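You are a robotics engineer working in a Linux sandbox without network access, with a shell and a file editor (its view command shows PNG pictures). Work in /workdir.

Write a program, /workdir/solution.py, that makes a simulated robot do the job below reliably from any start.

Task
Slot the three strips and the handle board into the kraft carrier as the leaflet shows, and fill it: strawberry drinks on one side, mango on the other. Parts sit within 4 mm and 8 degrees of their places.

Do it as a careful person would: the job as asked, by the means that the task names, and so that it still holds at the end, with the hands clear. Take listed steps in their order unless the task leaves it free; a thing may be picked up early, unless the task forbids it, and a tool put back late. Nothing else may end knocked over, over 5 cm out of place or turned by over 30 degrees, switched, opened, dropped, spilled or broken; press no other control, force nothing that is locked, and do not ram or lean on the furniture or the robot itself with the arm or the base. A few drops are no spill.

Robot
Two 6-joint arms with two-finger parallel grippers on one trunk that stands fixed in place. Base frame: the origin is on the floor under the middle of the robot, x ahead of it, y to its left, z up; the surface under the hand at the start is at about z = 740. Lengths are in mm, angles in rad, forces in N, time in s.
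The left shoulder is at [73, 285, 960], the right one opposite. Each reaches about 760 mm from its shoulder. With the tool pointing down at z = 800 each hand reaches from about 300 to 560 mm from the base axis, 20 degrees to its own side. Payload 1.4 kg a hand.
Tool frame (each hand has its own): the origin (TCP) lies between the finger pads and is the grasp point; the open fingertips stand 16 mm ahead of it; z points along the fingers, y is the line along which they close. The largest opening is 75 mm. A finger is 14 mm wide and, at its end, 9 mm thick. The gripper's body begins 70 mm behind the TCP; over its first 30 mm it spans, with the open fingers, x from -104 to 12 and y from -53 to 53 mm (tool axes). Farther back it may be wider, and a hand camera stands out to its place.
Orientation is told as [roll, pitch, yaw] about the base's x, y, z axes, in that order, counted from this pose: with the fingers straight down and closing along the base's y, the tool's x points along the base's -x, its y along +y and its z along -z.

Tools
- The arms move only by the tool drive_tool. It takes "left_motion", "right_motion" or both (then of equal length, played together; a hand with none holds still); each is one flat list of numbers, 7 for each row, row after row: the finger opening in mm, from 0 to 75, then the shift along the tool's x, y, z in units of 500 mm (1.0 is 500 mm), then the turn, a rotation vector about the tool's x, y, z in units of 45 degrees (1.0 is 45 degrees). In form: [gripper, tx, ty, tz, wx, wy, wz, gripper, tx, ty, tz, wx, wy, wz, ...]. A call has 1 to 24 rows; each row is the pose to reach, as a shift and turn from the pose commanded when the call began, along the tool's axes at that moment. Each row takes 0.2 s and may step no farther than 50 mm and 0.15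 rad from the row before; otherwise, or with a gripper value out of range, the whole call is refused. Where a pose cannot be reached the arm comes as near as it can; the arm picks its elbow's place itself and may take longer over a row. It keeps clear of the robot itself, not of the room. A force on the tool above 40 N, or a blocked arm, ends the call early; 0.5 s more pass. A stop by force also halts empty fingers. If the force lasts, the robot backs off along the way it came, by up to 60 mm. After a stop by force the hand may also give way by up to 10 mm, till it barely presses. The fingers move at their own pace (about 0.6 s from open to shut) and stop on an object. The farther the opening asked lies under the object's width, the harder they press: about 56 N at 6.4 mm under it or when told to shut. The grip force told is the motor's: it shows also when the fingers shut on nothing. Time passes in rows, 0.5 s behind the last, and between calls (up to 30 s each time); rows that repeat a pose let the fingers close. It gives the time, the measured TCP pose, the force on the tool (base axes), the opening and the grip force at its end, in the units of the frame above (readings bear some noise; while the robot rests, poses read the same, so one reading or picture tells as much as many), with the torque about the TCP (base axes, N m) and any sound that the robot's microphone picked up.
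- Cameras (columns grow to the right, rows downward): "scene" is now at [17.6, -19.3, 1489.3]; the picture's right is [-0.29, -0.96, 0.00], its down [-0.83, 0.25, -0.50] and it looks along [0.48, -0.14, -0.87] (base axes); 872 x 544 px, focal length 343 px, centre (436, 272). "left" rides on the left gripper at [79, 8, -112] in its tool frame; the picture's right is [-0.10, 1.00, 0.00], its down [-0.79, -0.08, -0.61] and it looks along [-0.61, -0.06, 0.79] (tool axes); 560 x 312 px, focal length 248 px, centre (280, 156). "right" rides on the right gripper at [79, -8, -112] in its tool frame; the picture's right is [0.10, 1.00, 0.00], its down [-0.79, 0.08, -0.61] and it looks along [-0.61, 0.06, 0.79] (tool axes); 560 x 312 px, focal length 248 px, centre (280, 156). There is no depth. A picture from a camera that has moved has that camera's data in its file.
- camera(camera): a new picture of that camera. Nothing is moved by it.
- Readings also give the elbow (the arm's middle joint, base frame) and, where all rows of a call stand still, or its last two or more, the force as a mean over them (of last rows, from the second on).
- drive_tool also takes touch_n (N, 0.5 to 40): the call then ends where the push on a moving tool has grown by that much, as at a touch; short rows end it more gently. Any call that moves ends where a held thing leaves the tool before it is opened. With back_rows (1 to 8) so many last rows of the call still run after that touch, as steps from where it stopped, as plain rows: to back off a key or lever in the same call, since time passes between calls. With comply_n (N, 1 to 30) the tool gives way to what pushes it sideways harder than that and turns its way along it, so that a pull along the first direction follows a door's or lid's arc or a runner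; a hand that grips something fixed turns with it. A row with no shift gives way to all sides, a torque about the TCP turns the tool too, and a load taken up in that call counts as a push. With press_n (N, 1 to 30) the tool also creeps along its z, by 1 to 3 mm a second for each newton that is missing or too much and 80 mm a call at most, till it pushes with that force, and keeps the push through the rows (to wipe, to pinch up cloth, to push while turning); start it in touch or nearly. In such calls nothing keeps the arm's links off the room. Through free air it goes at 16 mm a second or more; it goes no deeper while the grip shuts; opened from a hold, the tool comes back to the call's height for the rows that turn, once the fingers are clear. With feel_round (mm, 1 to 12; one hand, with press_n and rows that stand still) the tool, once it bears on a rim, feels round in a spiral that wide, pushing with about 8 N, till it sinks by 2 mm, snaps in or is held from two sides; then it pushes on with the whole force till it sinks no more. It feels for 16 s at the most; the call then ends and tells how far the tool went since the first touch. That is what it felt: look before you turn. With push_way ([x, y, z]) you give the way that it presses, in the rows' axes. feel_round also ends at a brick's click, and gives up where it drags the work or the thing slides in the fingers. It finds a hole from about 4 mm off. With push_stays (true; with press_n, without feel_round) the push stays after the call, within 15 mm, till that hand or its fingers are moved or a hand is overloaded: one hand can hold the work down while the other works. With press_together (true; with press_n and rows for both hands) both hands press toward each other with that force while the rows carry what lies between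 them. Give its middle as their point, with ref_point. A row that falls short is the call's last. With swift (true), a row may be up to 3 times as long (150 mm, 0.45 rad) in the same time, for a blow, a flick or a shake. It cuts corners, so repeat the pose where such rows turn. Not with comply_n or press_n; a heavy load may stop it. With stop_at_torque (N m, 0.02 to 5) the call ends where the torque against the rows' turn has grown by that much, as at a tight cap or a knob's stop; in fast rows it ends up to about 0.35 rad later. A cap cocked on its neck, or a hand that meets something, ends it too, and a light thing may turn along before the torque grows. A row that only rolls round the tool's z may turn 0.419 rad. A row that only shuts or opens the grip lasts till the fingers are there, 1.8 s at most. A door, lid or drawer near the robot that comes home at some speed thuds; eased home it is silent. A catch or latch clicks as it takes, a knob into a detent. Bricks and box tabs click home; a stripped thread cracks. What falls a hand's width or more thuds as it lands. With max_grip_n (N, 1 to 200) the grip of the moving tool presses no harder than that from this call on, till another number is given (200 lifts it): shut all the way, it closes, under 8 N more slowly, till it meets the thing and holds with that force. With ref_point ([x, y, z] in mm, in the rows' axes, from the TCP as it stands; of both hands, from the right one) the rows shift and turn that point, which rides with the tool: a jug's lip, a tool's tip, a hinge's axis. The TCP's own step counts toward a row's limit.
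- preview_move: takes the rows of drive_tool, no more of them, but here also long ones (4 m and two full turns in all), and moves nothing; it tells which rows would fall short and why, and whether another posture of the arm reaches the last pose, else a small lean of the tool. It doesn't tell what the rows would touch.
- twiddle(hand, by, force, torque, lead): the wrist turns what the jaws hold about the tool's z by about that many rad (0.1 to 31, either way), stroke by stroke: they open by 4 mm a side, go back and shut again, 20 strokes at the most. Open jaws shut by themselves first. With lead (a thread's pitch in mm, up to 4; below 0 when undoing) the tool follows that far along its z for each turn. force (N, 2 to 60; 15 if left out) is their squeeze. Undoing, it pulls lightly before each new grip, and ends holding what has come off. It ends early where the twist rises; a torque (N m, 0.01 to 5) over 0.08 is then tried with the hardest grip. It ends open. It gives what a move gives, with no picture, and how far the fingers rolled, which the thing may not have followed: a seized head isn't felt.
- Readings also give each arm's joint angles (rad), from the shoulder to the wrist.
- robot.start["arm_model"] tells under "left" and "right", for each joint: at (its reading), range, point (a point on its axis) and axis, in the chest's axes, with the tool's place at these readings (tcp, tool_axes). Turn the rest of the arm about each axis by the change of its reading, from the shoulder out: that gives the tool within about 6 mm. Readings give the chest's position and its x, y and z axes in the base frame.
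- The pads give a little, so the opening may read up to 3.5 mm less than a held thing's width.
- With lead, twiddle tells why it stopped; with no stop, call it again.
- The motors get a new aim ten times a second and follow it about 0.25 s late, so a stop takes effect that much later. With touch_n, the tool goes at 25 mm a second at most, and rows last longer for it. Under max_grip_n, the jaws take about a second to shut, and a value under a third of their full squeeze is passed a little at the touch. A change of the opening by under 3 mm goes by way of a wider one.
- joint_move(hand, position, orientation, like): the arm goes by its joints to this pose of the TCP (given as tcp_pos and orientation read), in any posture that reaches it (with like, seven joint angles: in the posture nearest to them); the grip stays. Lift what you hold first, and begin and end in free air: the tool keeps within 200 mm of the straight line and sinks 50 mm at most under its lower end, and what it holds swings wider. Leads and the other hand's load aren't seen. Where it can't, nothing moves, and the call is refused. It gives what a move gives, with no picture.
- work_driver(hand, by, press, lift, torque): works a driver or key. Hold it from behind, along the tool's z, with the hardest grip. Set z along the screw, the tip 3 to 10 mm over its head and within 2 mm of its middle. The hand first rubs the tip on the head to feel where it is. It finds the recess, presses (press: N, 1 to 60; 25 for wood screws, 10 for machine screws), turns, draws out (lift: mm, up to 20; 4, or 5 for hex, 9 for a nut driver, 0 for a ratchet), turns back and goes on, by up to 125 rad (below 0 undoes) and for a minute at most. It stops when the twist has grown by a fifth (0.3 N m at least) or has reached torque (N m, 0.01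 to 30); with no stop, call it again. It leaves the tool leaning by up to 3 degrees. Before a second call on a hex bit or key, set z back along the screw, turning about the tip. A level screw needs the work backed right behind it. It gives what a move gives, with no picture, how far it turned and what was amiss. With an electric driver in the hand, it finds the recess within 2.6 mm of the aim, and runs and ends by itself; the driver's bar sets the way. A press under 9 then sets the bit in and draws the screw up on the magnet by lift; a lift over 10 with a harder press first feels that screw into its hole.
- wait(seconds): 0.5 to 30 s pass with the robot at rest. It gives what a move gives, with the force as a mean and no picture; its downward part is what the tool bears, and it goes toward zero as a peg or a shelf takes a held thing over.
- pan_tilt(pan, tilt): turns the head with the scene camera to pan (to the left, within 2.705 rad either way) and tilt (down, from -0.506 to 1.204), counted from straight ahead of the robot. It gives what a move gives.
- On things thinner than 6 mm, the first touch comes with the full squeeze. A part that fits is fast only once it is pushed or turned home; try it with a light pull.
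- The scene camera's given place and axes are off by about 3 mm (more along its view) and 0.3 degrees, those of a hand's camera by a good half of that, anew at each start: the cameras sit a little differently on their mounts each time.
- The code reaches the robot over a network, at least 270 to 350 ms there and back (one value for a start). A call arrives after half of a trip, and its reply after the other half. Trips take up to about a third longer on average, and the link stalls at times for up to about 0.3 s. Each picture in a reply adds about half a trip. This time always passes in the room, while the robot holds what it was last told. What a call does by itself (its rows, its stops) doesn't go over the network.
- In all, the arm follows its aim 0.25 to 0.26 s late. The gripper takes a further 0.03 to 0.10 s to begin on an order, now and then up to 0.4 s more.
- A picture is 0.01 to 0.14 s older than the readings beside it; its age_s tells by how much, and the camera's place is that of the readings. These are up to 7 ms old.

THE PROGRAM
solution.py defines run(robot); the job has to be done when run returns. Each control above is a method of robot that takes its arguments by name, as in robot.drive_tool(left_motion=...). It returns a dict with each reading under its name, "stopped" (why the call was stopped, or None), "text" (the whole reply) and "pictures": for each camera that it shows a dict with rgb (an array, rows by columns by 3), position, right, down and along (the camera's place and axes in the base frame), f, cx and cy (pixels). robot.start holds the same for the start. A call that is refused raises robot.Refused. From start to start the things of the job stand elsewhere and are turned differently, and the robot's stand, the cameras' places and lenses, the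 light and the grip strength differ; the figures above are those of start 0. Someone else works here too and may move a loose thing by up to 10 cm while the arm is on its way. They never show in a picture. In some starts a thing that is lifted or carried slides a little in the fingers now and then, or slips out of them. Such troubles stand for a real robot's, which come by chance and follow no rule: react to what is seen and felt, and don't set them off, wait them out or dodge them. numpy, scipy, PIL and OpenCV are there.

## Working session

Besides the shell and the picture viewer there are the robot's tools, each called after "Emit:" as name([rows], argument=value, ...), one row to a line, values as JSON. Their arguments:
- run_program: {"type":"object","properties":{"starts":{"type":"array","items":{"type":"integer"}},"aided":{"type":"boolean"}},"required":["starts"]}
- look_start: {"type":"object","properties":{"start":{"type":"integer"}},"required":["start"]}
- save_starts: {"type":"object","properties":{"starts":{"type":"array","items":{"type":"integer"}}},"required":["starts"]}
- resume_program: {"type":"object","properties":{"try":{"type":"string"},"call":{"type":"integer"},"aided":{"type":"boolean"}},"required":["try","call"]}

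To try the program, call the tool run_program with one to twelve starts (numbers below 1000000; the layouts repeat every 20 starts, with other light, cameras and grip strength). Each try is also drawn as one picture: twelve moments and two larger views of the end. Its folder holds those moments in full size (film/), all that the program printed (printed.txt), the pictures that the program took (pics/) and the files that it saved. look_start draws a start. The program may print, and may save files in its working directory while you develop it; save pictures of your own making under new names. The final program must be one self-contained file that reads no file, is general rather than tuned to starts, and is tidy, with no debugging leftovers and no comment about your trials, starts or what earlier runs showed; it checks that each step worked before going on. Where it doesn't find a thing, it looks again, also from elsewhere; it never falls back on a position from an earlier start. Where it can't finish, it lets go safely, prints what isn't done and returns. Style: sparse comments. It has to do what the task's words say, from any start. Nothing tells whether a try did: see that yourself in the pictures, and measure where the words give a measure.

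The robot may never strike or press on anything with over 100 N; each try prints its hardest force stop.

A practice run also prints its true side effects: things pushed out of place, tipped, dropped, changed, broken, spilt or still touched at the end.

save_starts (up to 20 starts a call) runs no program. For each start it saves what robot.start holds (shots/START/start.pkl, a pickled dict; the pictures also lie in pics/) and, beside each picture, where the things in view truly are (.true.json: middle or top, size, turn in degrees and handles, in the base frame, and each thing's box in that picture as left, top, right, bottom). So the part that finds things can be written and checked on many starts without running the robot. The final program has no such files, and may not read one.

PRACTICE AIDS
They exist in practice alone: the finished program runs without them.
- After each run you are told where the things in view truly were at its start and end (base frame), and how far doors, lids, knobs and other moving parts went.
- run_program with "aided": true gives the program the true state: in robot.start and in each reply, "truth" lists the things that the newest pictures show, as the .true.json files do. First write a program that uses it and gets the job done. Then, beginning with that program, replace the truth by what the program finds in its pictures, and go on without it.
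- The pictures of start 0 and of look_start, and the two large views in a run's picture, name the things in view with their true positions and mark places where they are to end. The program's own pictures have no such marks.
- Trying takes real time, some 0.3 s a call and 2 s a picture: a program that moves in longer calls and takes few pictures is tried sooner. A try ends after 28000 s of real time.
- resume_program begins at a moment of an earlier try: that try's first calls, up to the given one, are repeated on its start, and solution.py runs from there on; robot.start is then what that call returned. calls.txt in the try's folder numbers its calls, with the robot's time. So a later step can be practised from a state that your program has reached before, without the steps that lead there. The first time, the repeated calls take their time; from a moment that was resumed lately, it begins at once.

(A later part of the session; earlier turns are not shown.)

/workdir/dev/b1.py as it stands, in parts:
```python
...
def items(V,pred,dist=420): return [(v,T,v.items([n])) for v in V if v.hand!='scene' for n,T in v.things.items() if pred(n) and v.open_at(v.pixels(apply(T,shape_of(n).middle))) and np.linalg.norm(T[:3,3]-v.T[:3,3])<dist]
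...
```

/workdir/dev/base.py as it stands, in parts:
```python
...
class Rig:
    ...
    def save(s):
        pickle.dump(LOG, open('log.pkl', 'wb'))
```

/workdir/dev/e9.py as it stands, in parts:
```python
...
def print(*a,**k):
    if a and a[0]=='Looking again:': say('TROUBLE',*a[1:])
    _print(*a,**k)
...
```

Emit:
run_program(starts=[210,211,212,213,214,215,216,217,218,219])

```text
start 210: the program ran to its end; ended at 816 s after 393 calls; force stops 0; side effects: none; picture: runs/054_start210/film.png
truly, at the start (base frame, mm): kraft drinks carrier middle [314.0, -85.0, 765.0], turned -72.0 degrees; cross strip middle [270.0, 85.0, 771.0], turned -90.0 degrees; cross strip middle [315.0, 85.0, 771.0], turned -90.0 degrees; cross strip middle [360.0, 85.0, 771.0], turned -90.0 degrees; handle board middle [437.0, 30.0, 798.0], turned -90.0 degrees; strawberry drink middle [246.0, -234.0, 782.0], turned 36.0 degrees; strawberry drink middle [342.0, -258.0, 782.0], turned -139.0 degrees; strawberry drink middle [305.0, -354.0, 782.0], turned -122.0 degrees; strawberry drink middle [516.0, -368.0, 782.0], turned 173.0 degrees; mango drink middle [234.0, -347.0, 782.0], turned -122.0 degrees; mango drink middle [430.0, -126.0, 782.0], turned -166.0 degrees; mango drink middle [428.0, -203.0, 782.0], turned -135.0 degrees; mango drink middle [415.0, -323.0, 782.0], turned 7.0 degrees; double-sided tape roll middle [295.0, -475.0, 752.0], turned -90.0 degrees; narrow hub middle [415.0, -500.0, 793.0], turned -90.0 degrees; leaflet middle [571.0, -100.0, 873.0], turned -90.0 degrees
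truly, at the end (base frame, mm): kraft drinks carrier middle [319.0, -83.0, 765.0], turned -72.0 degrees; cross strip middle [304.0, -42.0, 771.0], turned 18.0 degrees; cross strip middle [318.0, -83.0, 771.0], turned 18.0 degrees; cross strip middle [332.0, -124.0, 771.0], turned -162.0 degrees; handle board middle [318.0, -83.0, 798.0], turned -71.0 degrees; strawberry drink middle [318.0, -152.0, 786.0], turned 107.0 degrees; strawberry drink middle [303.0, -111.0, 786.0], turned -115.0 degrees; strawberry drink middle [277.0, -30.0, 786.0], turned 43.0 degrees; strawberry drink middle [290.0, -69.0, 786.0], turned -120.0 degrees; mango drink middle [345.0, -97.0, 786.0], turned -58.0 degrees; mango drink middle [333.0, -58.0, 786.0], turned -172.0 degrees; mango drink middle [318.0, -16.0, 786.0], turned -105.0 degrees; mango drink middle [361.0, -139.0, 786.0], turned 15.0 degrees; double-sided tape roll middle [295.0, -475.0, 752.0], turned -90.0 degrees; narrow hub middle [415.0, -500.0, 793.0], turned -90.0 degrees; tape dispenser middle [324.0, -640.0, 785.0], turned -90.0 degrees
truly, parts that move: light switch rocker turns from -7 (shut) to 7 (open) degrees: 7 at the start, 7 to 7 on the way, 7 at the end
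Looking again: a part slipped out of the fingers
The carrier is built and filled.

start 211: the program ran to its end; ended at 1952 s after 576 calls; force stops 0; side effects: drinks strawberry3 on the floor; picture: runs/054_start211/film.png
truly, at the start (base frame, mm): kraft drinks carrier middle [402.0, -19.0, 765.0], turned -89.0 degrees; cross strip middle [370.0, 185.0, 771.0], turned -90.0 degrees; cross strip middle [415.0, 185.0, 771.0], turned -90.0 degrees; cross strip middle [460.0, 185.0, 771.0], turned -90.0 degrees; handle board middle [537.0, 130.0, 798.0], turned -90.0 degrees; strawberry drink middle [495.0, 70.0, 782.0], turned 166.0 degrees; strawberry drink middle [376.0, -197.0, 782.0], turned -56.0 degrees; strawberry drink middle [310.0, -90.0, 782.0], turned 25.0 degrees; strawberry drink middle [442.0, -157.0, 782.0], turned -8.0 degrees; mango drink middle [599.0, -274.0, 782.0], turned 131.0 degrees; mango drink middle [513.0, -123.0, 782.0], turned 28.0 degrees; mango drink middle [450.0, -265.0, 782.0], turned 5.0 degrees; mango drink middle [381.0, -273.0, 782.0], turned 27.0 degrees; double-sided tape roll middle [395.0, -375.0, 752.0], turned -90.0 degrees; narrow hub middle [515.0, -400.0, 793.0], turned -90.0 degrees; leaflet middle [671.0, 0.0, 873.0], turned -90.0 degrees
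truly, at the end (base frame, mm): kraft drinks carrier middle [397.0, -17.0, 765.0], turned -88.0 degrees; cross strip middle [397.0, 26.0, 771.0], turned 2.0 degrees; cross strip middle [397.0, -17.0, 771.0], turned 2.0 degrees; cross strip middle [398.0, -60.0, 771.0], turned 2.0 degrees; handle board middle [398.0, -17.0, 798.0], turned -89.0 degrees; strawberry drink middle [376.0, 46.0, 786.0], turned 156.0 degrees; strawberry drink middle [378.0, -40.0, 786.0], turned -85.0 degrees; strawberry drink middle [377.0, -83.0, 786.0], turned 17.0 degrees; mango drink middle [419.0, 49.0, 786.0], turned -148.0 degrees; mango drink middle [423.0, -81.0, 786.0], turned -9.0 degrees; mango drink middle [421.0, -37.0, 786.0], turned 4.0 degrees; mango drink middle [420.0, 5.0, 786.0], turned 24.0 degrees; double-sided tape roll middle [395.0, -375.0, 752.0], turned -90.0 degrees; tape dispenser middle [424.0, -540.0, 785.0], turned -90.0 degrees; narrow hub middle [515.0, -400.0, 793.0], turned -90.0 degrees; kraft tape roll middle [395.0, -705.0, 758.0], turned -90.0 degrees
truly, parts that move: light switch rocker turns from -7 (shut) to 7 (open) degrees: 7 at the start, 7 to 7 on the way, 7 at the end
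Looking again: a part slipped out of the fingers
Looking again: the next part is not to be seen, or out of reach
Looking again: the next part is not to be seen, or out of reach
Looking again: the next part is not to be seen, or out of reach
Looking again: the next part is not to be seen, or out of reach
Looking again: the next part is not to be seen, or out of reach
Looking again: the next part is not to be seen, or out of reach
Looking again: the next part is not to be seen, or out of reach
Looking again: the next part is not to be seen, or out of reach
Looking again: the next part is not to be seen, or out of reach
Not in place: 1 x strawberry drink

start 212: the program ran to its end; ended at 727 s after 352 calls; force stops 0; side effects: none; picture: runs/054_start212/film.png
truly, at the start (base frame, mm): kraft drinks carrier middle [261.0, -89.0, 765.0], turned -90.0 degrees; cross strip middle [270.0, 85.0, 771.0], turned -90.0 degrees; cross strip middle [315.0, 85.0, 771.0], turned -90.0 degrees; cross strip middle [360.0, 85.0, 771.0], turned -90.0 degrees; handle board middle [437.0, 30.0, 798.0], turned -90.0 degrees; strawberry drink middle [255.0, -256.0, 782.0], turned 36.0 degrees; strawberry drink middle [371.0, -151.0, 782.0], turned 165.0 degrees; strawberry drink middle [247.0, -355.0, 782.0], turned -93.0 degrees; strawberry drink middle [434.0, -162.0, 782.0], turned -80.0 degrees; mango drink middle [408.0, -233.0, 782.0], turned -121.0 degrees; mango drink middle [560.0, -304.0, 782.0], turned -102.0 degrees; mango drink middle [322.0, -217.0, 782.0], turned 171.0 degrees; mango drink middle [345.0, -311.0, 782.0], turned -147.0 degrees; leaflet middle [579.0, -39.0, 873.0], turned -90.0 degrees; double-sided tape roll middle [295.0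, -475.0, 752.0], turned -90.0 degrees; narrow hub middle [415.0, -500.0, 793.0], turned -90.0 degrees
truly, at the end (base frame, mm): kraft drinks carrier middle [263.0, -86.0, 765.0], turned -89.0 degrees; cross strip middle [262.0, -43.0, 771.0], turned 0.0 degrees; cross strip middle [263.0, -87.0, 771.0], turned 1.0 degrees; cross strip middle [263.0, -130.0, 771.0], turned 1.0 degrees; handle board middle [263.0, -87.0, 798.0], turned -89.0 degrees; strawberry drink middle [240.0, -65.0, 786.0], turned 108.0 degrees; strawberry drink middle [241.0, -108.0, 786.0], turned -123.0 degrees; strawberry drink middle [239.0, -21.0, 786.0], turned 90.0 degrees; strawberry drink middle [242.0, -152.0, 786.0], turned -62.0 degrees; mango drink middle [284.0, -21.0, 786.0], turned -86.0 degrees; mango drink middle [287.0, -152.0, 786.0], turned 10.0 degrees; mango drink middle [285.0, -107.0, 786.0], turned 155.0 degrees; mango drink middle [284.0, -65.0, 786.0], turned -143.0 degrees; double-sided tape roll middle [295.0, -475.0, 752.0], turned -90.0 degrees; narrow hub middle [415.0, -500.0, 793.0], turned -90.0 degrees; tape dispenser middle [324.0, -640.0, 785.0], turned -90.0 degrees
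truly, parts that move: light switch rocker turns from -7 (shut) to 7 (open) degrees: 7 at the start, 7 to 7 on the way, 7 at the end
The carrier is built and filled.

start 213: the program ran to its end; ended at 771 s after 365 calls; force stops 0; side effects: none; picture: runs/054_start213/film.png
truly, at the start (base frame, mm): kraft drinks carrier middle [318.0, -33.0, 765.0], turned -89.0 degrees; cross strip middle [320.0, 135.0, 771.0], turned -90.0 degrees; cross strip middle [365.0, 135.0, 771.0], turned -90.0 degrees; cross strip middle [410.0, 135.0, 771.0], turned -90.0 degrees; handle board middle [487.0, 80.0, 798.0], turned -90.0 degrees; strawberry drink middle [321.0, -183.0, 782.0], turned -81.0 degrees; strawberry drink middle [391.0, -335.0, 782.0], turned -86.0 degrees; strawberry drink middle [267.0, -319.0, 782.0], turned -96.0 degrees; strawberry drink middle [465.0, -273.0, 782.0], turned 105.0 degrees; mango drink middle [316.0, -263.0, 782.0], turned -89.0 degrees; mango drink middle [391.0, -258.0, 782.0], turned 32.0 degrees; mango drink middle [478.0, -55.0, 782.0], turned -18.0 degrees; mango drink middle [441.0, -142.0, 782.0], turned 110.0 degrees; double-sided tape roll middle [345.0, -425.0, 752.0], turned -90.0 degrees; narrow hub middle [465.0, -450.0, 793.0], turned -90.0 degrees; leaflet middle [621.0, -91.0, 873.0], turned -91.0 degrees
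truly, at the end (base frame, mm): kraft drinks carrier middle [319.0, -31.0, 765.0], turned -88.0 degrees; cross strip middle [318.0, 12.0, 771.0], turned 2.0 degrees; cross strip middle [320.0, -31.0, 771.0], turned 2.0 degrees; cross strip middle [321.0, -74.0, 771.0], turned 2.0 degrees; handle board middle [320.0, -31.0, 798.0], turned -88.0 degrees; strawberry drink middle [300.0, -53.0, 786.0], turned 52.0 degrees; strawberry drink middle [296.0, 34.0, 786.0], turned 51.0 degrees; strawberry drink middle [297.0, -10.0, 786.0], turned 65.0 degrees; strawberry drink middle [300.0, -96.0, 786.0], turned 147.0 degrees; mango drink middle [342.0, -7.0, 786.0], turned -96.0 degrees; mango drink middle [343.0, -51.0, 786.0], turned 30.0 degrees; mango drink middle [345.0, -93.0, 786.0], turned -73.0 degrees; mango drink middle [340.0, 33.0, 786.0], turned 129.0 degrees; double-sided tape roll middle [345.0, -425.0, 752.0], turned -90.0 degrees; narrow hub middle [465.0, -450.0, 793.0], turned -90.0 degrees; tape dispenser middle [374.0, -590.0, 785.0], turned -90.0 degrees
truly, parts that move: light switch rocker turns from -7 (shut) to 7 (open) degrees: 7 at the start, 7 to 7 on the way, 7 at the end
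The carrier is built and filled.

start 214: the program ran to its end; ended at 750 s after 360 calls; force stops 0; side effects: none; picture: runs/054_start214/film.png
truly, at the start (base frame, mm): kraft drinks carrier middle [309.0, -100.0, 765.0], turned -90.0 degrees; cross strip middle [270.0, 85.0, 771.0], turned -90.0 degrees; cross strip middle [315.0, 85.0, 771.0], turned -90.0 degrees; cross strip middle [360.0, 85.0, 771.0], turned -90.0 degrees; handle board middle [437.0, 30.0, 798.0], turned -90.0 degrees; strawberry drink middle [266.0, -263.0, 782.0], turned -106.0 degrees; strawberry drink middle [419.0, -103.0, 782.0], turned 84.0 degrees; strawberry drink middle [254.0, -382.0, 782.0], turned 43.0 degrees; strawberry drink middle [394.0, -10.0, 782.0], turned 89.0 degrees; mango drink middle [403.0, -205.0, 782.0], turned 37.0 degrees; mango drink middle [333.0, -320.0, 782.0], turned -17.0 degrees; mango drink middle [408.0, -356.0, 782.0], turned 122.0 degrees; mango drink middle [418.0, -280.0, 782.0], turned 11.0 degrees; double-sided tape roll middle [295.0, -475.0, 752.0], turned -90.0 degrees; narrow hub middle [415.0, -500.0, 793.0], turned -90.0 degrees; leaflet middle [576.0, -131.0, 873.0], turned -91.0 degrees
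truly, at the end (base frame, mm): kraft drinks carrier middle [306.0, -94.0, 765.0], turned -90.0 degrees; cross strip middle [306.0, -50.0, 771.0], turned 0.0 degrees; cross strip middle [306.0, -93.0, 771.0], turned 0.0 degrees; cross strip middle [305.0, -137.0, 771.0], turned -180.0 degrees; handle board middle [305.0, -94.0, 798.0], turned -90.0 degrees; strawberry drink middle [283.0, -72.0, 786.0], turned 19.0 degrees; strawberry drink middle [284.0, -157.0, 786.0], turned 93.0 degrees; strawberry drink middle [283.0, -27.0, 786.0], turned -146.0 degrees; strawberry drink middle [284.0, -116.0, 786.0], turned 24.0 degrees; mango drink middle [328.0, -159.0, 786.0], turned -7.0 degrees; mango drink middle [327.0, -116.0, 786.0], turned -11.0 degrees; mango drink middle [327.0, -73.0, 786.0], turned 128.0 degrees; mango drink middle [328.0, -28.0, 786.0], turned 49.0 degrees; double-sided tape roll middle [295.0, -475.0, 752.0], turned -90.0 degrees; narrow hub middle [415.0, -500.0, 793.0], turned -90.0 degrees; tape dispenser middle [324.0, -640.0, 785.0], turned -90.0 degrees
truly, parts that move: light switch rocker turns from -7 (shut) to 7 (open) degrees: 7 at the start, 7 to 7 on the way, 7 at the end
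Looking again: a part slipped out of the fingers
The carrier is built and filled.

start 215: the program ran to its end; ended at 846 s after 417 calls; force stops 0; side effects: none; picture: runs/054_start215/film.png
truly, at the start (base frame, mm): kraft drinks carrier middle [291.0, -92.0, 765.0], turned 126.0 degrees; cross strip middle [270.0, 85.0, 771.0], turned -90.0 degrees; cross strip middle [315.0, 85.0, 771.0], turned -90.0 degrees; cross strip middle [360.0, 85.0, 771.0], turned -90.0 degrees; handle board middle [437.0, 30.0, 798.0], turned -90.0 degrees; strawberry drink middle [401.0, -271.0, 782.0], turned 16.0 degrees; strawberry drink middle [427.0, -400.0, 782.0], turned 50.0 degrees; strawberry drink middle [264.0, -365.0, 782.0], turned 179.0 degrees; strawberry drink middle [330.0, -257.0, 782.0], turned -127.0 degrees; mango drink middle [255.0, -258.0, 782.0], turned -88.0 degrees; mango drink middle [429.0, -120.0, 782.0], turned -16.0 degrees; mango drink middle [330.0, -348.0, 782.0], turned 73.0 degrees; mango drink middle [419.0, -211.0, 782.0], turned -172.0 degrees; double-sided tape roll middle [295.0, -475.0, 752.0], turned -90.0 degrees; narrow hub middle [415.0, -500.0, 793.0], turned -90.0 degrees; leaflet middle [567.0, -88.0, 873.0], turned -90.0 degrees
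truly, at the end (base frame, mm): kraft drinks carrier middle [295.0, -85.0, 765.0], turned 125.0 degrees; cross strip middle [270.0, -50.0, 771.0], turned 35.0 degrees; cross strip middle [295.0, -85.0, 771.0], turned 35.0 degrees; cross strip middle [320.0, -121.0, 771.0], turned -145.0 degrees; handle board middle [295.0, -85.0, 798.0], turned -55.0 degrees; strawberry drink middle [265.0, -79.0, 786.0], turned 62.0 degrees; strawberry drink middle [288.0, -115.0, 786.0], turned 127.0 degrees; strawberry drink middle [239.0, -46.0, 786.0], turned -139.0 degrees; strawberry drink middle [315.0, -150.0, 786.0], turned -64.0 degrees; mango drink middle [299.0, -56.0, 786.0], turned -66.0 degrees; mango drink middle [349.0, -127.0, 786.0], turned -33.0 degrees; mango drink middle [326.0, -91.0, 786.0], turned 122.0 degrees; mango drink middle [274.0, -19.0, 786.0], turned -123.0 degrees; double-sided tape roll middle [295.0, -475.0, 752.0], turned -90.0 degrees; narrow hub middle [415.0, -500.0, 793.0], turned -90.0 degrees; tape dispenser middle [324.0, -640.0, 785.0], turned -90.0 degrees
truly, parts that move: door lever turns from 0 (shut) to 40 (open) degrees: -0 at the start, -0 to -0 on the way, -0 at the end
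Looking again: a part slipped out of the fingers
The carrier is built and filled.

start 216: the program ran to its end; ended at 798 s after 375 calls; force stops 0; side effects: none; picture: runs/054_start216/film.png
truly, at the start (base frame, mm): kraft drinks carrier middle [385.0, 74.0, 765.0], turned -89.0 degrees; cross strip middle [370.0, 235.0, 771.0], turned -90.0 degrees; cross strip middle [415.0, 235.0, 771.0], turned -90.0 degrees; cross strip middle [460.0, 235.0, 771.0], turned -90.0 degrees; handle board middle [537.0, 180.0, 798.0], turned -90.0 degrees; strawberry drink middle [536.0, -233.0, 782.0], turned -66.0 degrees; strawberry drink middle [383.0, -131.0, 782.0], turned -59.0 degrees; strawberry drink middle [517.0, -138.0, 782.0], turned -173.0 degrees; strawberry drink middle [332.0, -214.0, 782.0], turned 110.0 degrees; mango drink middle [418.0, -216.0, 782.0], turned -90.0 degrees; mango drink middle [449.0, -147.0, 782.0], turned 85.0 degrees; mango drink middle [503.0, -54.0, 782.0], turned -157.0 degrees; mango drink middle [524.0, 39.0, 782.0], turned 103.0 degrees; tape dispenser middle [424.0, -490.0, 785.0], turned -90.0 degrees; double-sided tape roll middle [395.0, -325.0, 752.0], turned -90.0 degrees; kraft tape roll middle [395.0, -655.0, 758.0], turned -90.0 degrees
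truly, at the end (base frame, mm): kraft drinks carrier middle [383.0, 74.0, 765.0], turned -89.0 degrees; cross strip middle [382.0, 118.0, 771.0], turned 1.0 degrees; cross strip middle [383.0, 74.0, 771.0], turned 1.0 degrees; cross strip middle [384.0, 30.0, 771.0], turned 1.0 degrees; handle board middle [383.0, 74.0, 798.0], turned -88.0 degrees; strawberry drink middle [362.0, 8.0, 786.0], turned -29.0 degrees; strawberry drink middle [360.0, 139.0, 786.0], turned -46.0 degrees; strawberry drink middle [361.0, 96.0, 786.0], turned -130.0 degrees; strawberry drink middle [363.0, 50.0, 786.0], turned 162.0 degrees; mango drink middle [404.0, 51.0, 786.0], turned -105.0 degrees; mango drink middle [406.0, 8.0, 786.0], turned 42.0 degrees; mango drink middle [404.0, 140.0, 786.0], turned -141.0 degrees; mango drink middle [402.0, 96.0, 786.0], turned 135.0 degrees; double-sided tape roll middle [395.0, -325.0, 752.0], turned -90.0 degrees; tape dispenser middle [424.0, -490.0, 785.0], turned -90.0 degrees; narrow hub middle [515.0, -350.0, 793.0], turned -90.0 degrees
The carrier is built and filled.

start 217: the program ran to its end; ended at 818 s after 384 calls; force stops 0; side effects: none; picture: runs/054_start217/film.png
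truly, at the start (base frame, mm): kraft drinks carrier middle [414.0, 14.0, 765.0], turned 174.0 degrees; cross strip middle [320.0, 235.0, 771.0], turned -90.0 degrees; cross strip middle [365.0, 235.0, 771.0], turned -90.0 degrees; cross strip middle [410.0, 235.0, 771.0], turned -90.0 degrees; handle board middle [487.0, 180.0, 798.0], turned -90.0 degrees; strawberry drink middle [371.0, -85.0, 782.0], turned 117.0 degrees; strawberry drink middle [351.0, -160.0, 782.0], turned 167.0 degrees; strawberry drink middle [296.0, -82.0, 782.0], turned -75.0 degrees; strawberry drink middle [485.0, -142.0, 782.0], turned -168.0 degrees; mango drink middle [449.0, -259.0, 782.0], turned -166.0 degrees; mango drink middle [280.0, 7.0, 782.0], turned -8.0 degrees; mango drink middle [331.0, -226.0, 782.0], turned -54.0 degrees; mango drink middle [423.0, -186.0, 782.0], turned 97.0 degrees; double-sided tape roll middle [345.0, -325.0, 752.0], turned -90.0 degrees; narrow hub middle [465.0, -350.0, 793.0], turned -90.0 degrees; leaflet middle [624.0, 39.0, 873.0], turned -91.0 degrees
truly, at the end (base frame, mm): kraft drinks carrier middle [412.0, 20.0, 765.0], turned 175.0 degrees; cross strip middle [368.0, 24.0, 771.0], turned -95.0 degrees; cross strip middle [412.0, 20.0, 771.0], turned -95.0 degrees; cross strip middle [455.0, 16.0, 771.0], turned -95.0 degrees; handle board middle [412.0, 19.0, 798.0], turned -5.0 degrees; strawberry drink middle [430.0, -3.0, 786.0], turned 74.0 degrees; strawberry drink middle [390.0, -1.0, 786.0], turned -142.0 degrees; strawberry drink middle [475.0, -7.0, 786.0], turned -65.0 degrees; strawberry drink middle [344.0, 4.0, 786.0], turned -147.0 degrees; mango drink middle [480.0, 38.0, 786.0], turned -120.0 degrees; mango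 drink middle [349.0, 47.0, 786.0], turned 44.0 degrees; mango drink middle [391.0, 42.0, 786.0], turned 16.0 degrees; mango drink middle [435.0, 39.0, 786.0], turned 59.0 degrees; tape dispenser middle [374.0, -490.0, 785.0], turned -90.0 degrees; double-sided tape roll middle [345.0, -325.0, 752.0], turned -90.0 degrees; narrow hub middle [465.0, -350.0, 793.0], turned -90.0 degrees
truly, parts that move: light switch rocker turns from -7 (shut) to 7 (open) degrees: 7 at the start, 7 to 7 on the way, 7 at the end
The carrier is built and filled.

start 218: the program ran to its end; ended at 739 s after 359 calls; force stops 0; side effects: none; picture: runs/054_start218/film.png
truly, at the start (base frame, mm): kraft drinks carrier middle [300.0, -39.0, 765.0], turned -103.0 degrees; cross strip middle [270.0, 135.0, 771.0], turned -90.0 degrees; cross strip middle [315.0, 135.0, 771.0], turned -90.0 degrees; cross strip middle [360.0, 135.0, 771.0], turned -90.0 degrees; handle board middle [437.0, 80.0, 798.0], turned -90.0 degrees; strawberry drink middle [272.0, -176.0, 782.0], turned -86.0 degrees; strawberry drink middle [323.0, -258.0, 782.0], turned -56.0 degrees; strawberry drink middle [416.0, -176.0, 782.0], turned 146.0 degrees; strawberry drink middle [418.0, -105.0, 782.0], turned 157.0 degrees; mango drink middle [332.0, -188.0, 782.0], turned -106.0 degrees; mango drink middle [406.0, -250.0, 782.0], turned 18.0 degrees; mango drink middle [513.0, -299.0, 782.0], turned -127.0 degrees; mango drink middle [396.0, -314.0, 782.0], turned -174.0 degrees; double-sided tape roll middle [295.0, -425.0, 752.0], turned -90.0 degrees; narrow hub middle [415.0, -450.0, 793.0], turned -90.0 degrees; leaflet middle [564.0, -20.0, 873.0], turned -92.0 degrees
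truly, at the end (base frame, mm): kraft drinks carrier middle [298.0, -37.0, 765.0], turned -103.0 degrees; cross strip middle [308.0, 5.0, 771.0], turned -13.0 degrees; cross strip middle [298.0, -37.0, 771.0], turned -13.0 degrees; cross strip middle [288.0, -80.0, 771.0], turned -13.0 degrees; handle board middle [298.0, -38.0, 798.0], turned -104.0 degrees; strawberry drink middle [294.0, 28.0, 786.0], turned -70.0 degrees; strawberry drink middle [271.0, -54.0, 786.0], turned 92.0 degrees; strawberry drink middle [282.0, -11.0, 786.0], turned -76.0 degrees; strawberry drink middle [262.0, -95.0, 786.0], turned 162.0 degrees; mango drink middle [325.0, -21.0, 786.0], turned -141.0 degrees; mango drink middle [314.0, -64.0, 786.0], turned -3.0 degrees; mango drink middle [303.0, -106.0, 786.0], turned -10.0 degrees; mango drink middle [334.0, 22.0, 786.0], turned -144.0 degrees; double-sided tape roll middle [295.0, -425.0, 752.0], turned -90.0 degrees; narrow hub middle [415.0, -450.0, 793.0], turned -90.0 degrees; tape dispenser middle [324.0, -590.0, 785.0], turned -90.0 degrees
The carrier is built and filled.

start 219: the program ran to its end; ended at 954 s after 463 calls; force stops 0; side effects: none; picture: runs/054_start219/film.png
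truly, at the start (base frame, mm): kraft drinks carrier middle [430.0, -55.0, 765.0], turned -92.0 degrees; cross strip middle [420.0, 135.0, 771.0], turned -90.0 degrees; cross strip middle [465.0, 135.0, 771.0], turned -90.0 degrees; cross strip middle [510.0, 135.0, 771.0], turned -90.0 degrees; handle board middle [587.0, 80.0, 798.0], turned -90.0 degrees; strawberry drink middle [459.0, -197.0, 782.0], turned -168.0 degrees; strawberry drink middle [466.0, -267.0, 782.0], turned -100.0 degrees; strawberry drink middle [405.0, -311.0, 782.0], turned 107.0 degrees; strawberry drink middle [567.0, -299.0, 782.0], turned -126.0 degrees; mango drink middle [549.0, -224.0, 782.0], turned -118.0 degrees; mango drink middle [569.0, -121.0, 782.0], turned 133.0 degrees; mango drink middle [589.0, -40.0, 782.0], turned -87.0 degrees; mango drink middle [534.0, -50.0, 782.0], turned 179.0 degrees; double-sided tape roll middle [445.0, -425.0, 752.0], turned -90.0 degrees; narrow hub middle [565.0, -450.0, 793.0], turned -90.0 degrees; tape dispenser middle [474.0, -590.0, 785.0], turned -90.0 degrees
truly, at the end (base frame, mm): kraft drinks carrier middle [434.0, -56.0, 765.0], turned -91.0 degrees; cross strip middle [435.0, -13.0, 771.0], turned -1.0 degrees; cross strip middle [434.0, -56.0, 771.0], turned -1.0 degrees; cross strip middle [434.0, -99.0, 771.0], turned -1.0 degrees; handle board middle [435.0, -56.0, 798.0], turned -91.0 degrees; strawberry drink middle [415.0, -34.0, 786.0], turned 170.0 degrees; strawberry drink middle [413.0, 8.0, 786.0], turned -138.0 degrees; strawberry drink middle [413.0, -122.0, 786.0], turned 146.0 degrees; strawberry drink middle [414.0, -77.0, 786.0], turned -122.0 degrees; mango drink middle [457.0, -79.0, 786.0], turned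 -130.0 degrees; mango drink middle [455.0, -122.0, 786.0], turned 71.0 degrees; mango drink middle [457.0, 9.0, 786.0], turned -93.0 degrees; mango drink middle [456.0, -36.0, 786.0], turned 149.0 degrees; double-sided tape roll middle [445.0, -425.0, 752.0], turned -90.0 degrees; tape dispenser middle [474.0, -590.0, 785.0], turned -90.0 degrees; narrow hub middle [565.0, -450.0, 793.0], turned -90.0 degrees
truly, parts that move: light switch rocker turns from -7 (shut) to 7 (open) degrees: 7 at the start, 7 to 7 on the way, 7 at the end
Looking again: a part slipped out of the fingers
Looking again: a part slipped out of the fingers
Looking again: a part slipped out of the fingers
The carrier is built and filled.
```

```bash
cd /workdir; ls runs/054_start211 runs/054_start211/film; ls runs/054_start211/pics | grep png | tr '\n' ' ' | cut -c1-2500; cat runs/054_start211/printed.txt | head -5
```

```text
runs/054_start211:
calls.txt
film
film.png
pics
printed.txt
solution.py

runs/054_start211/film:
00_0s.png
01_72s.png
02_131s.png
03_216s.png
04_344s.png
05_544s.png
06_850s.png
07_1037s.png
08_1194s.png
09_1433s.png
10_1691s.png
11_1952s.png
000_left.png 000_right.png 000_scene.png 006_scene.png 010_right.png 017_left.png 021_left.png 023_left.png 029_left.png 032_left.png 036_right.png 039_left.png 040_right.png 045_left.png 046_right.png 052_left.png 053_right.png 058_left.png 059_right.png 063_left.png 064_right.png 070_right.png 075_right.png 078_left.png 080_left.png 087_left.png 091_left.png 095_right.png 098_left.png 099_right.png 105_right.png 109_right.png 112_left.png 114_left.png 118_left.png 122_left.png 126_right.png 131_left.png 132_right.png 138_right.png 142_right.png 145_left.png 148_left.png 156_left.png 158_left.png 162_right.png 166_left.png 167_right.png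 171_left.png 172_right.png 177_left.png 178_right.png 184_right.png 189_right.png 192_left.png 197_left.png 204_left.png 211_scene.png 213_left.png 216_left.png 219_right.png 223_left.png 225_left.png 228_left.png 230_right.png 232_right.png 237_right.png 239_right.png 242_right.png 247_right.png 252_right.png 254_left.png 256_left.png 260_left.png 264_left.png 268_left.png 273_left.png 278_left.png 283_left.png 285_right.png 290_right.png 297_right.png 301_right.png 303_left.png 305_left.png 307_right.png 308_left.png 313_left.png 318_left.png 320_right.png 323_right.png 328_right.png 331_right.png 334_right.png 340_right.png 344_right.png 347_right.png 349_right.png 353_right.png 355_right.png 358_right.png 363_right.png 368_right.png 370_right.png 373_right.png 378_right.png 381_right.png 384_left.png 386_left.png 390_right.png 391_left.png 396_left.png 400_left.png 402_right.png 405_right.png 409_right.png 411_right.png 413_left.png 415_right.png 416_left.png 418_right.png 419_left.png 425_left.png 429_left.png 436_scene.png 439_right.png 441_right.png 446_left.png 448_left.png 450_left.png 453_left.png 457_right.png 465_scene.png 467_right.png 470_left.png 473_right.png 478_left.png 480_left.png 483_right.png 485_right.png 490_left.png 496_scene.png 499_left.png 502_left.png 505_right.png 509_left.png 511_left.png 513_left.png 519_scene.png 521_left.png 525_right.png 527_right.png 531_left.png 533_left.png 540_scene.png 542_right.png 546_left.png 549_left.png 551_left.png 555_right.png 558_left.png 560_left.png 565_scene.png 568_left.png 572_right.png 576_left.png 578_left.png 583_right.png 588_scene.png 590_right.png 594_left.png 597_left.png 602_right.png 605_right.png 610_scene.png 612_right.png 615_left.png 618_right.png 620_right.png 623_left.png 627_right.png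 629_right.png 
Looking again: a part slipped out of the fingers
Looking again: the next part is not to be seen, or out of reach
Looking again: the next part is not to be seen, or out of reach
Looking again: the next part is not to be seen, or out of reach
Looking again: the next part is not to be seen, or out of reach
```

View /workdir/runs/054_start211/film.png

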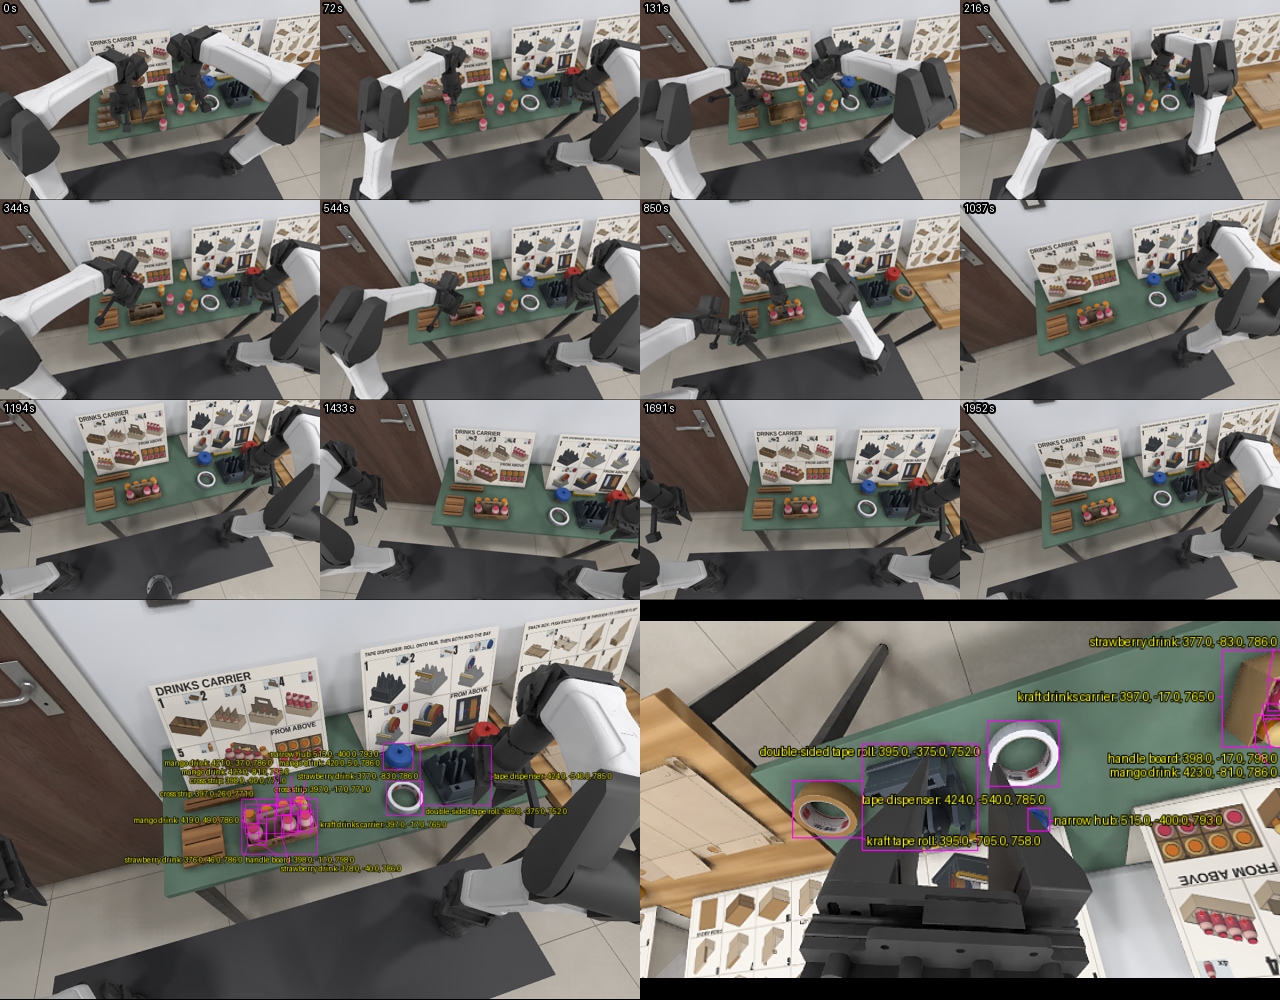

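```bash
cd /workdir && python - <<'E'
from PIL import Image
import json
d='runs/054_start211/pics/'
fs=['189_right','192_left','197_left','204_left','211_scene','213_left']
o=Image.new('RGB',(3*560,2*350))
for k,f in enumerate(fs):
    im=Image.open(d+f+'.png').convert('RGB'); im.thumbnail((560,350)); o.paste(im,(k%3*560,k//3*350))
    j=json.load(open(d+f+'.json')); print(f,{k:v for k,v in j.items() if k in('position','along')})
o.save('tmp/a.png')
E
sed -n 170,200p runs/054_start211/calls.txt | tr '\n' ';'
```

```text
189_right {'position': [139.0, -203.0, 928.1], 'along': [0.9939, 0.0387, -0.1035]}
192_left {'position': [248.0, 4.8, 963.8], 'along': [0.3913, -0.7952, -0.4632]}
197_left {'position': [249.3, 5.0, 922.7], 'along': [0.3967, -0.7863, -0.4736]}
204_left {'position': [247.6, 7.2, 976.5], 'along': [0.3896, -0.7821, -0.4863]}
211_scene {'position': [21.3, -13.5, 1491.6], 'along': [0.5163, -0.1032, -0.8502]}
213_left {'position': [217.3, 34.1, 981.7], 'along': [0.7171, 0.2053, -0.666]}
170 332.0 s drive_tool;171 333.1 s drive_tool;172 334.8 s drive_tool;173 337.2 s drive_tool;174 337.6 s camera;175 341.1 s drive_tool;176 342.2 s drive_tool;177 343.4 s drive_tool;178 344.4 s drive_tool;179 350.0 s drive_tool;180 350.3 s camera;181 361.4 s drive_tool;182 361.7 s camera;183 372.7 s drive_tool;184 373.0 s camera;185 385.9 s drive_tool;186 391.1 s drive_tool;187 391.4 s camera;188 403.6 s drive_tool;189 409.5 s drive_tool;190 409.8 s camera;191 423.1 s drive_tool;192 423.4 s camera;193 438.6 s drive_tool;194 439.0 s camera;195 457.6 s drive_tool;196 457.9 s camera;197 460.7 s drive_tool;198 461.0 s camera;199 463.1 s drive_tool;200 464.3 s drive_tool;
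```

View /workdir/tmp/a.png

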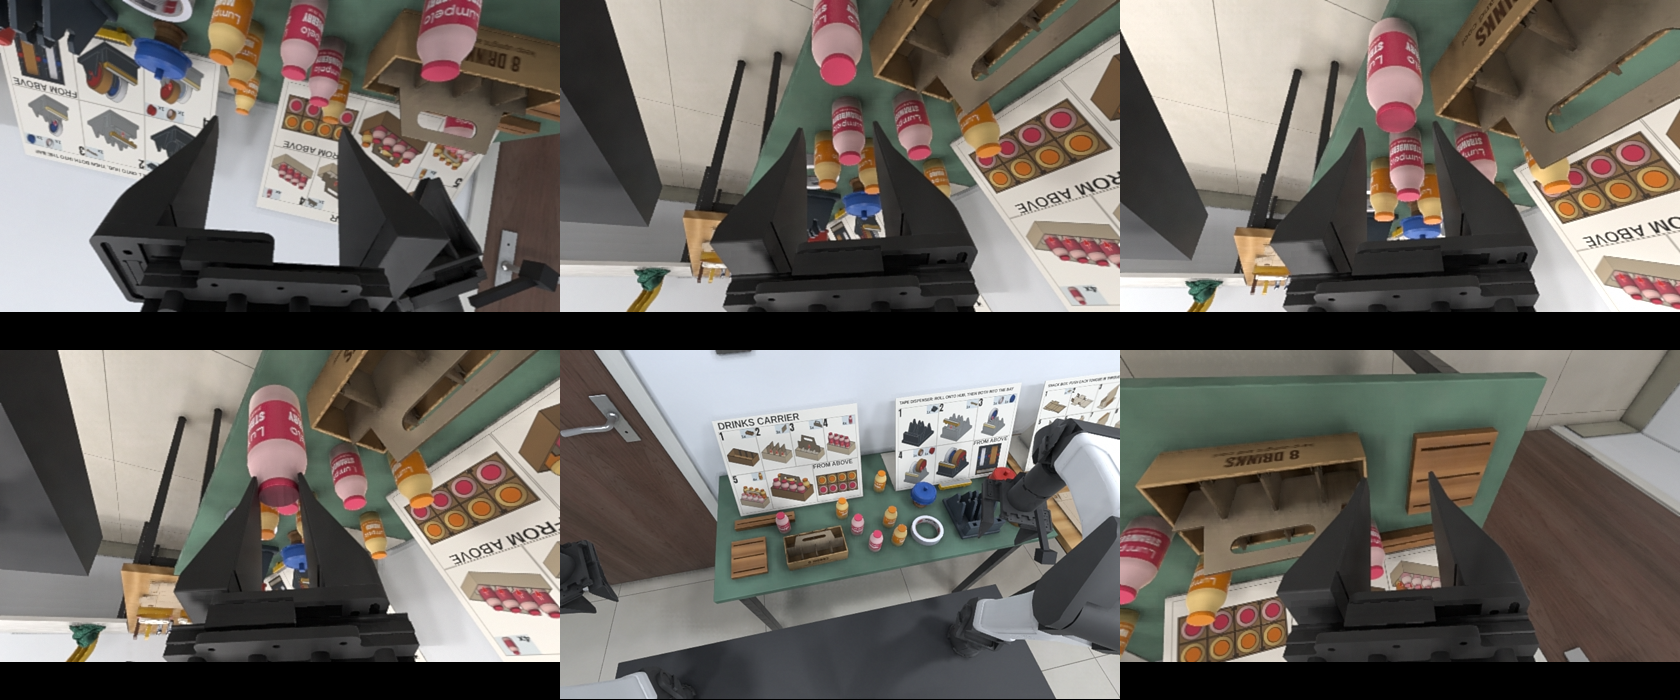

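```bash
cd /workdir && ls && cmp solution.py old/final_candidate2.py && echo same && wc -l solution.py src/*.py && cat mk.sh
```

```text
__pycache__
dev
mk.sh
old
pics
runs
shots
solution.py
src
start0
tmp
same
  2339 solution.py
   176 src/arm.py
    56 src/chain.py
   349 src/find.py
    63 src/geom.py
    28 src/head.py
   324 src/job.py
   287 src/plan.py
   245 src/scout.py
   202 src/shapes.py
   270 src/table.py
   255 src/vis.py
    84 src/world.py
  4678 total
#!/bin/bash
cd /workdir; cat src/{head,geom,chain,vis,shapes,world,arm,find,table,scout,plan,job}.py "$@" > solution.py; python -m py_compile solution.py
```

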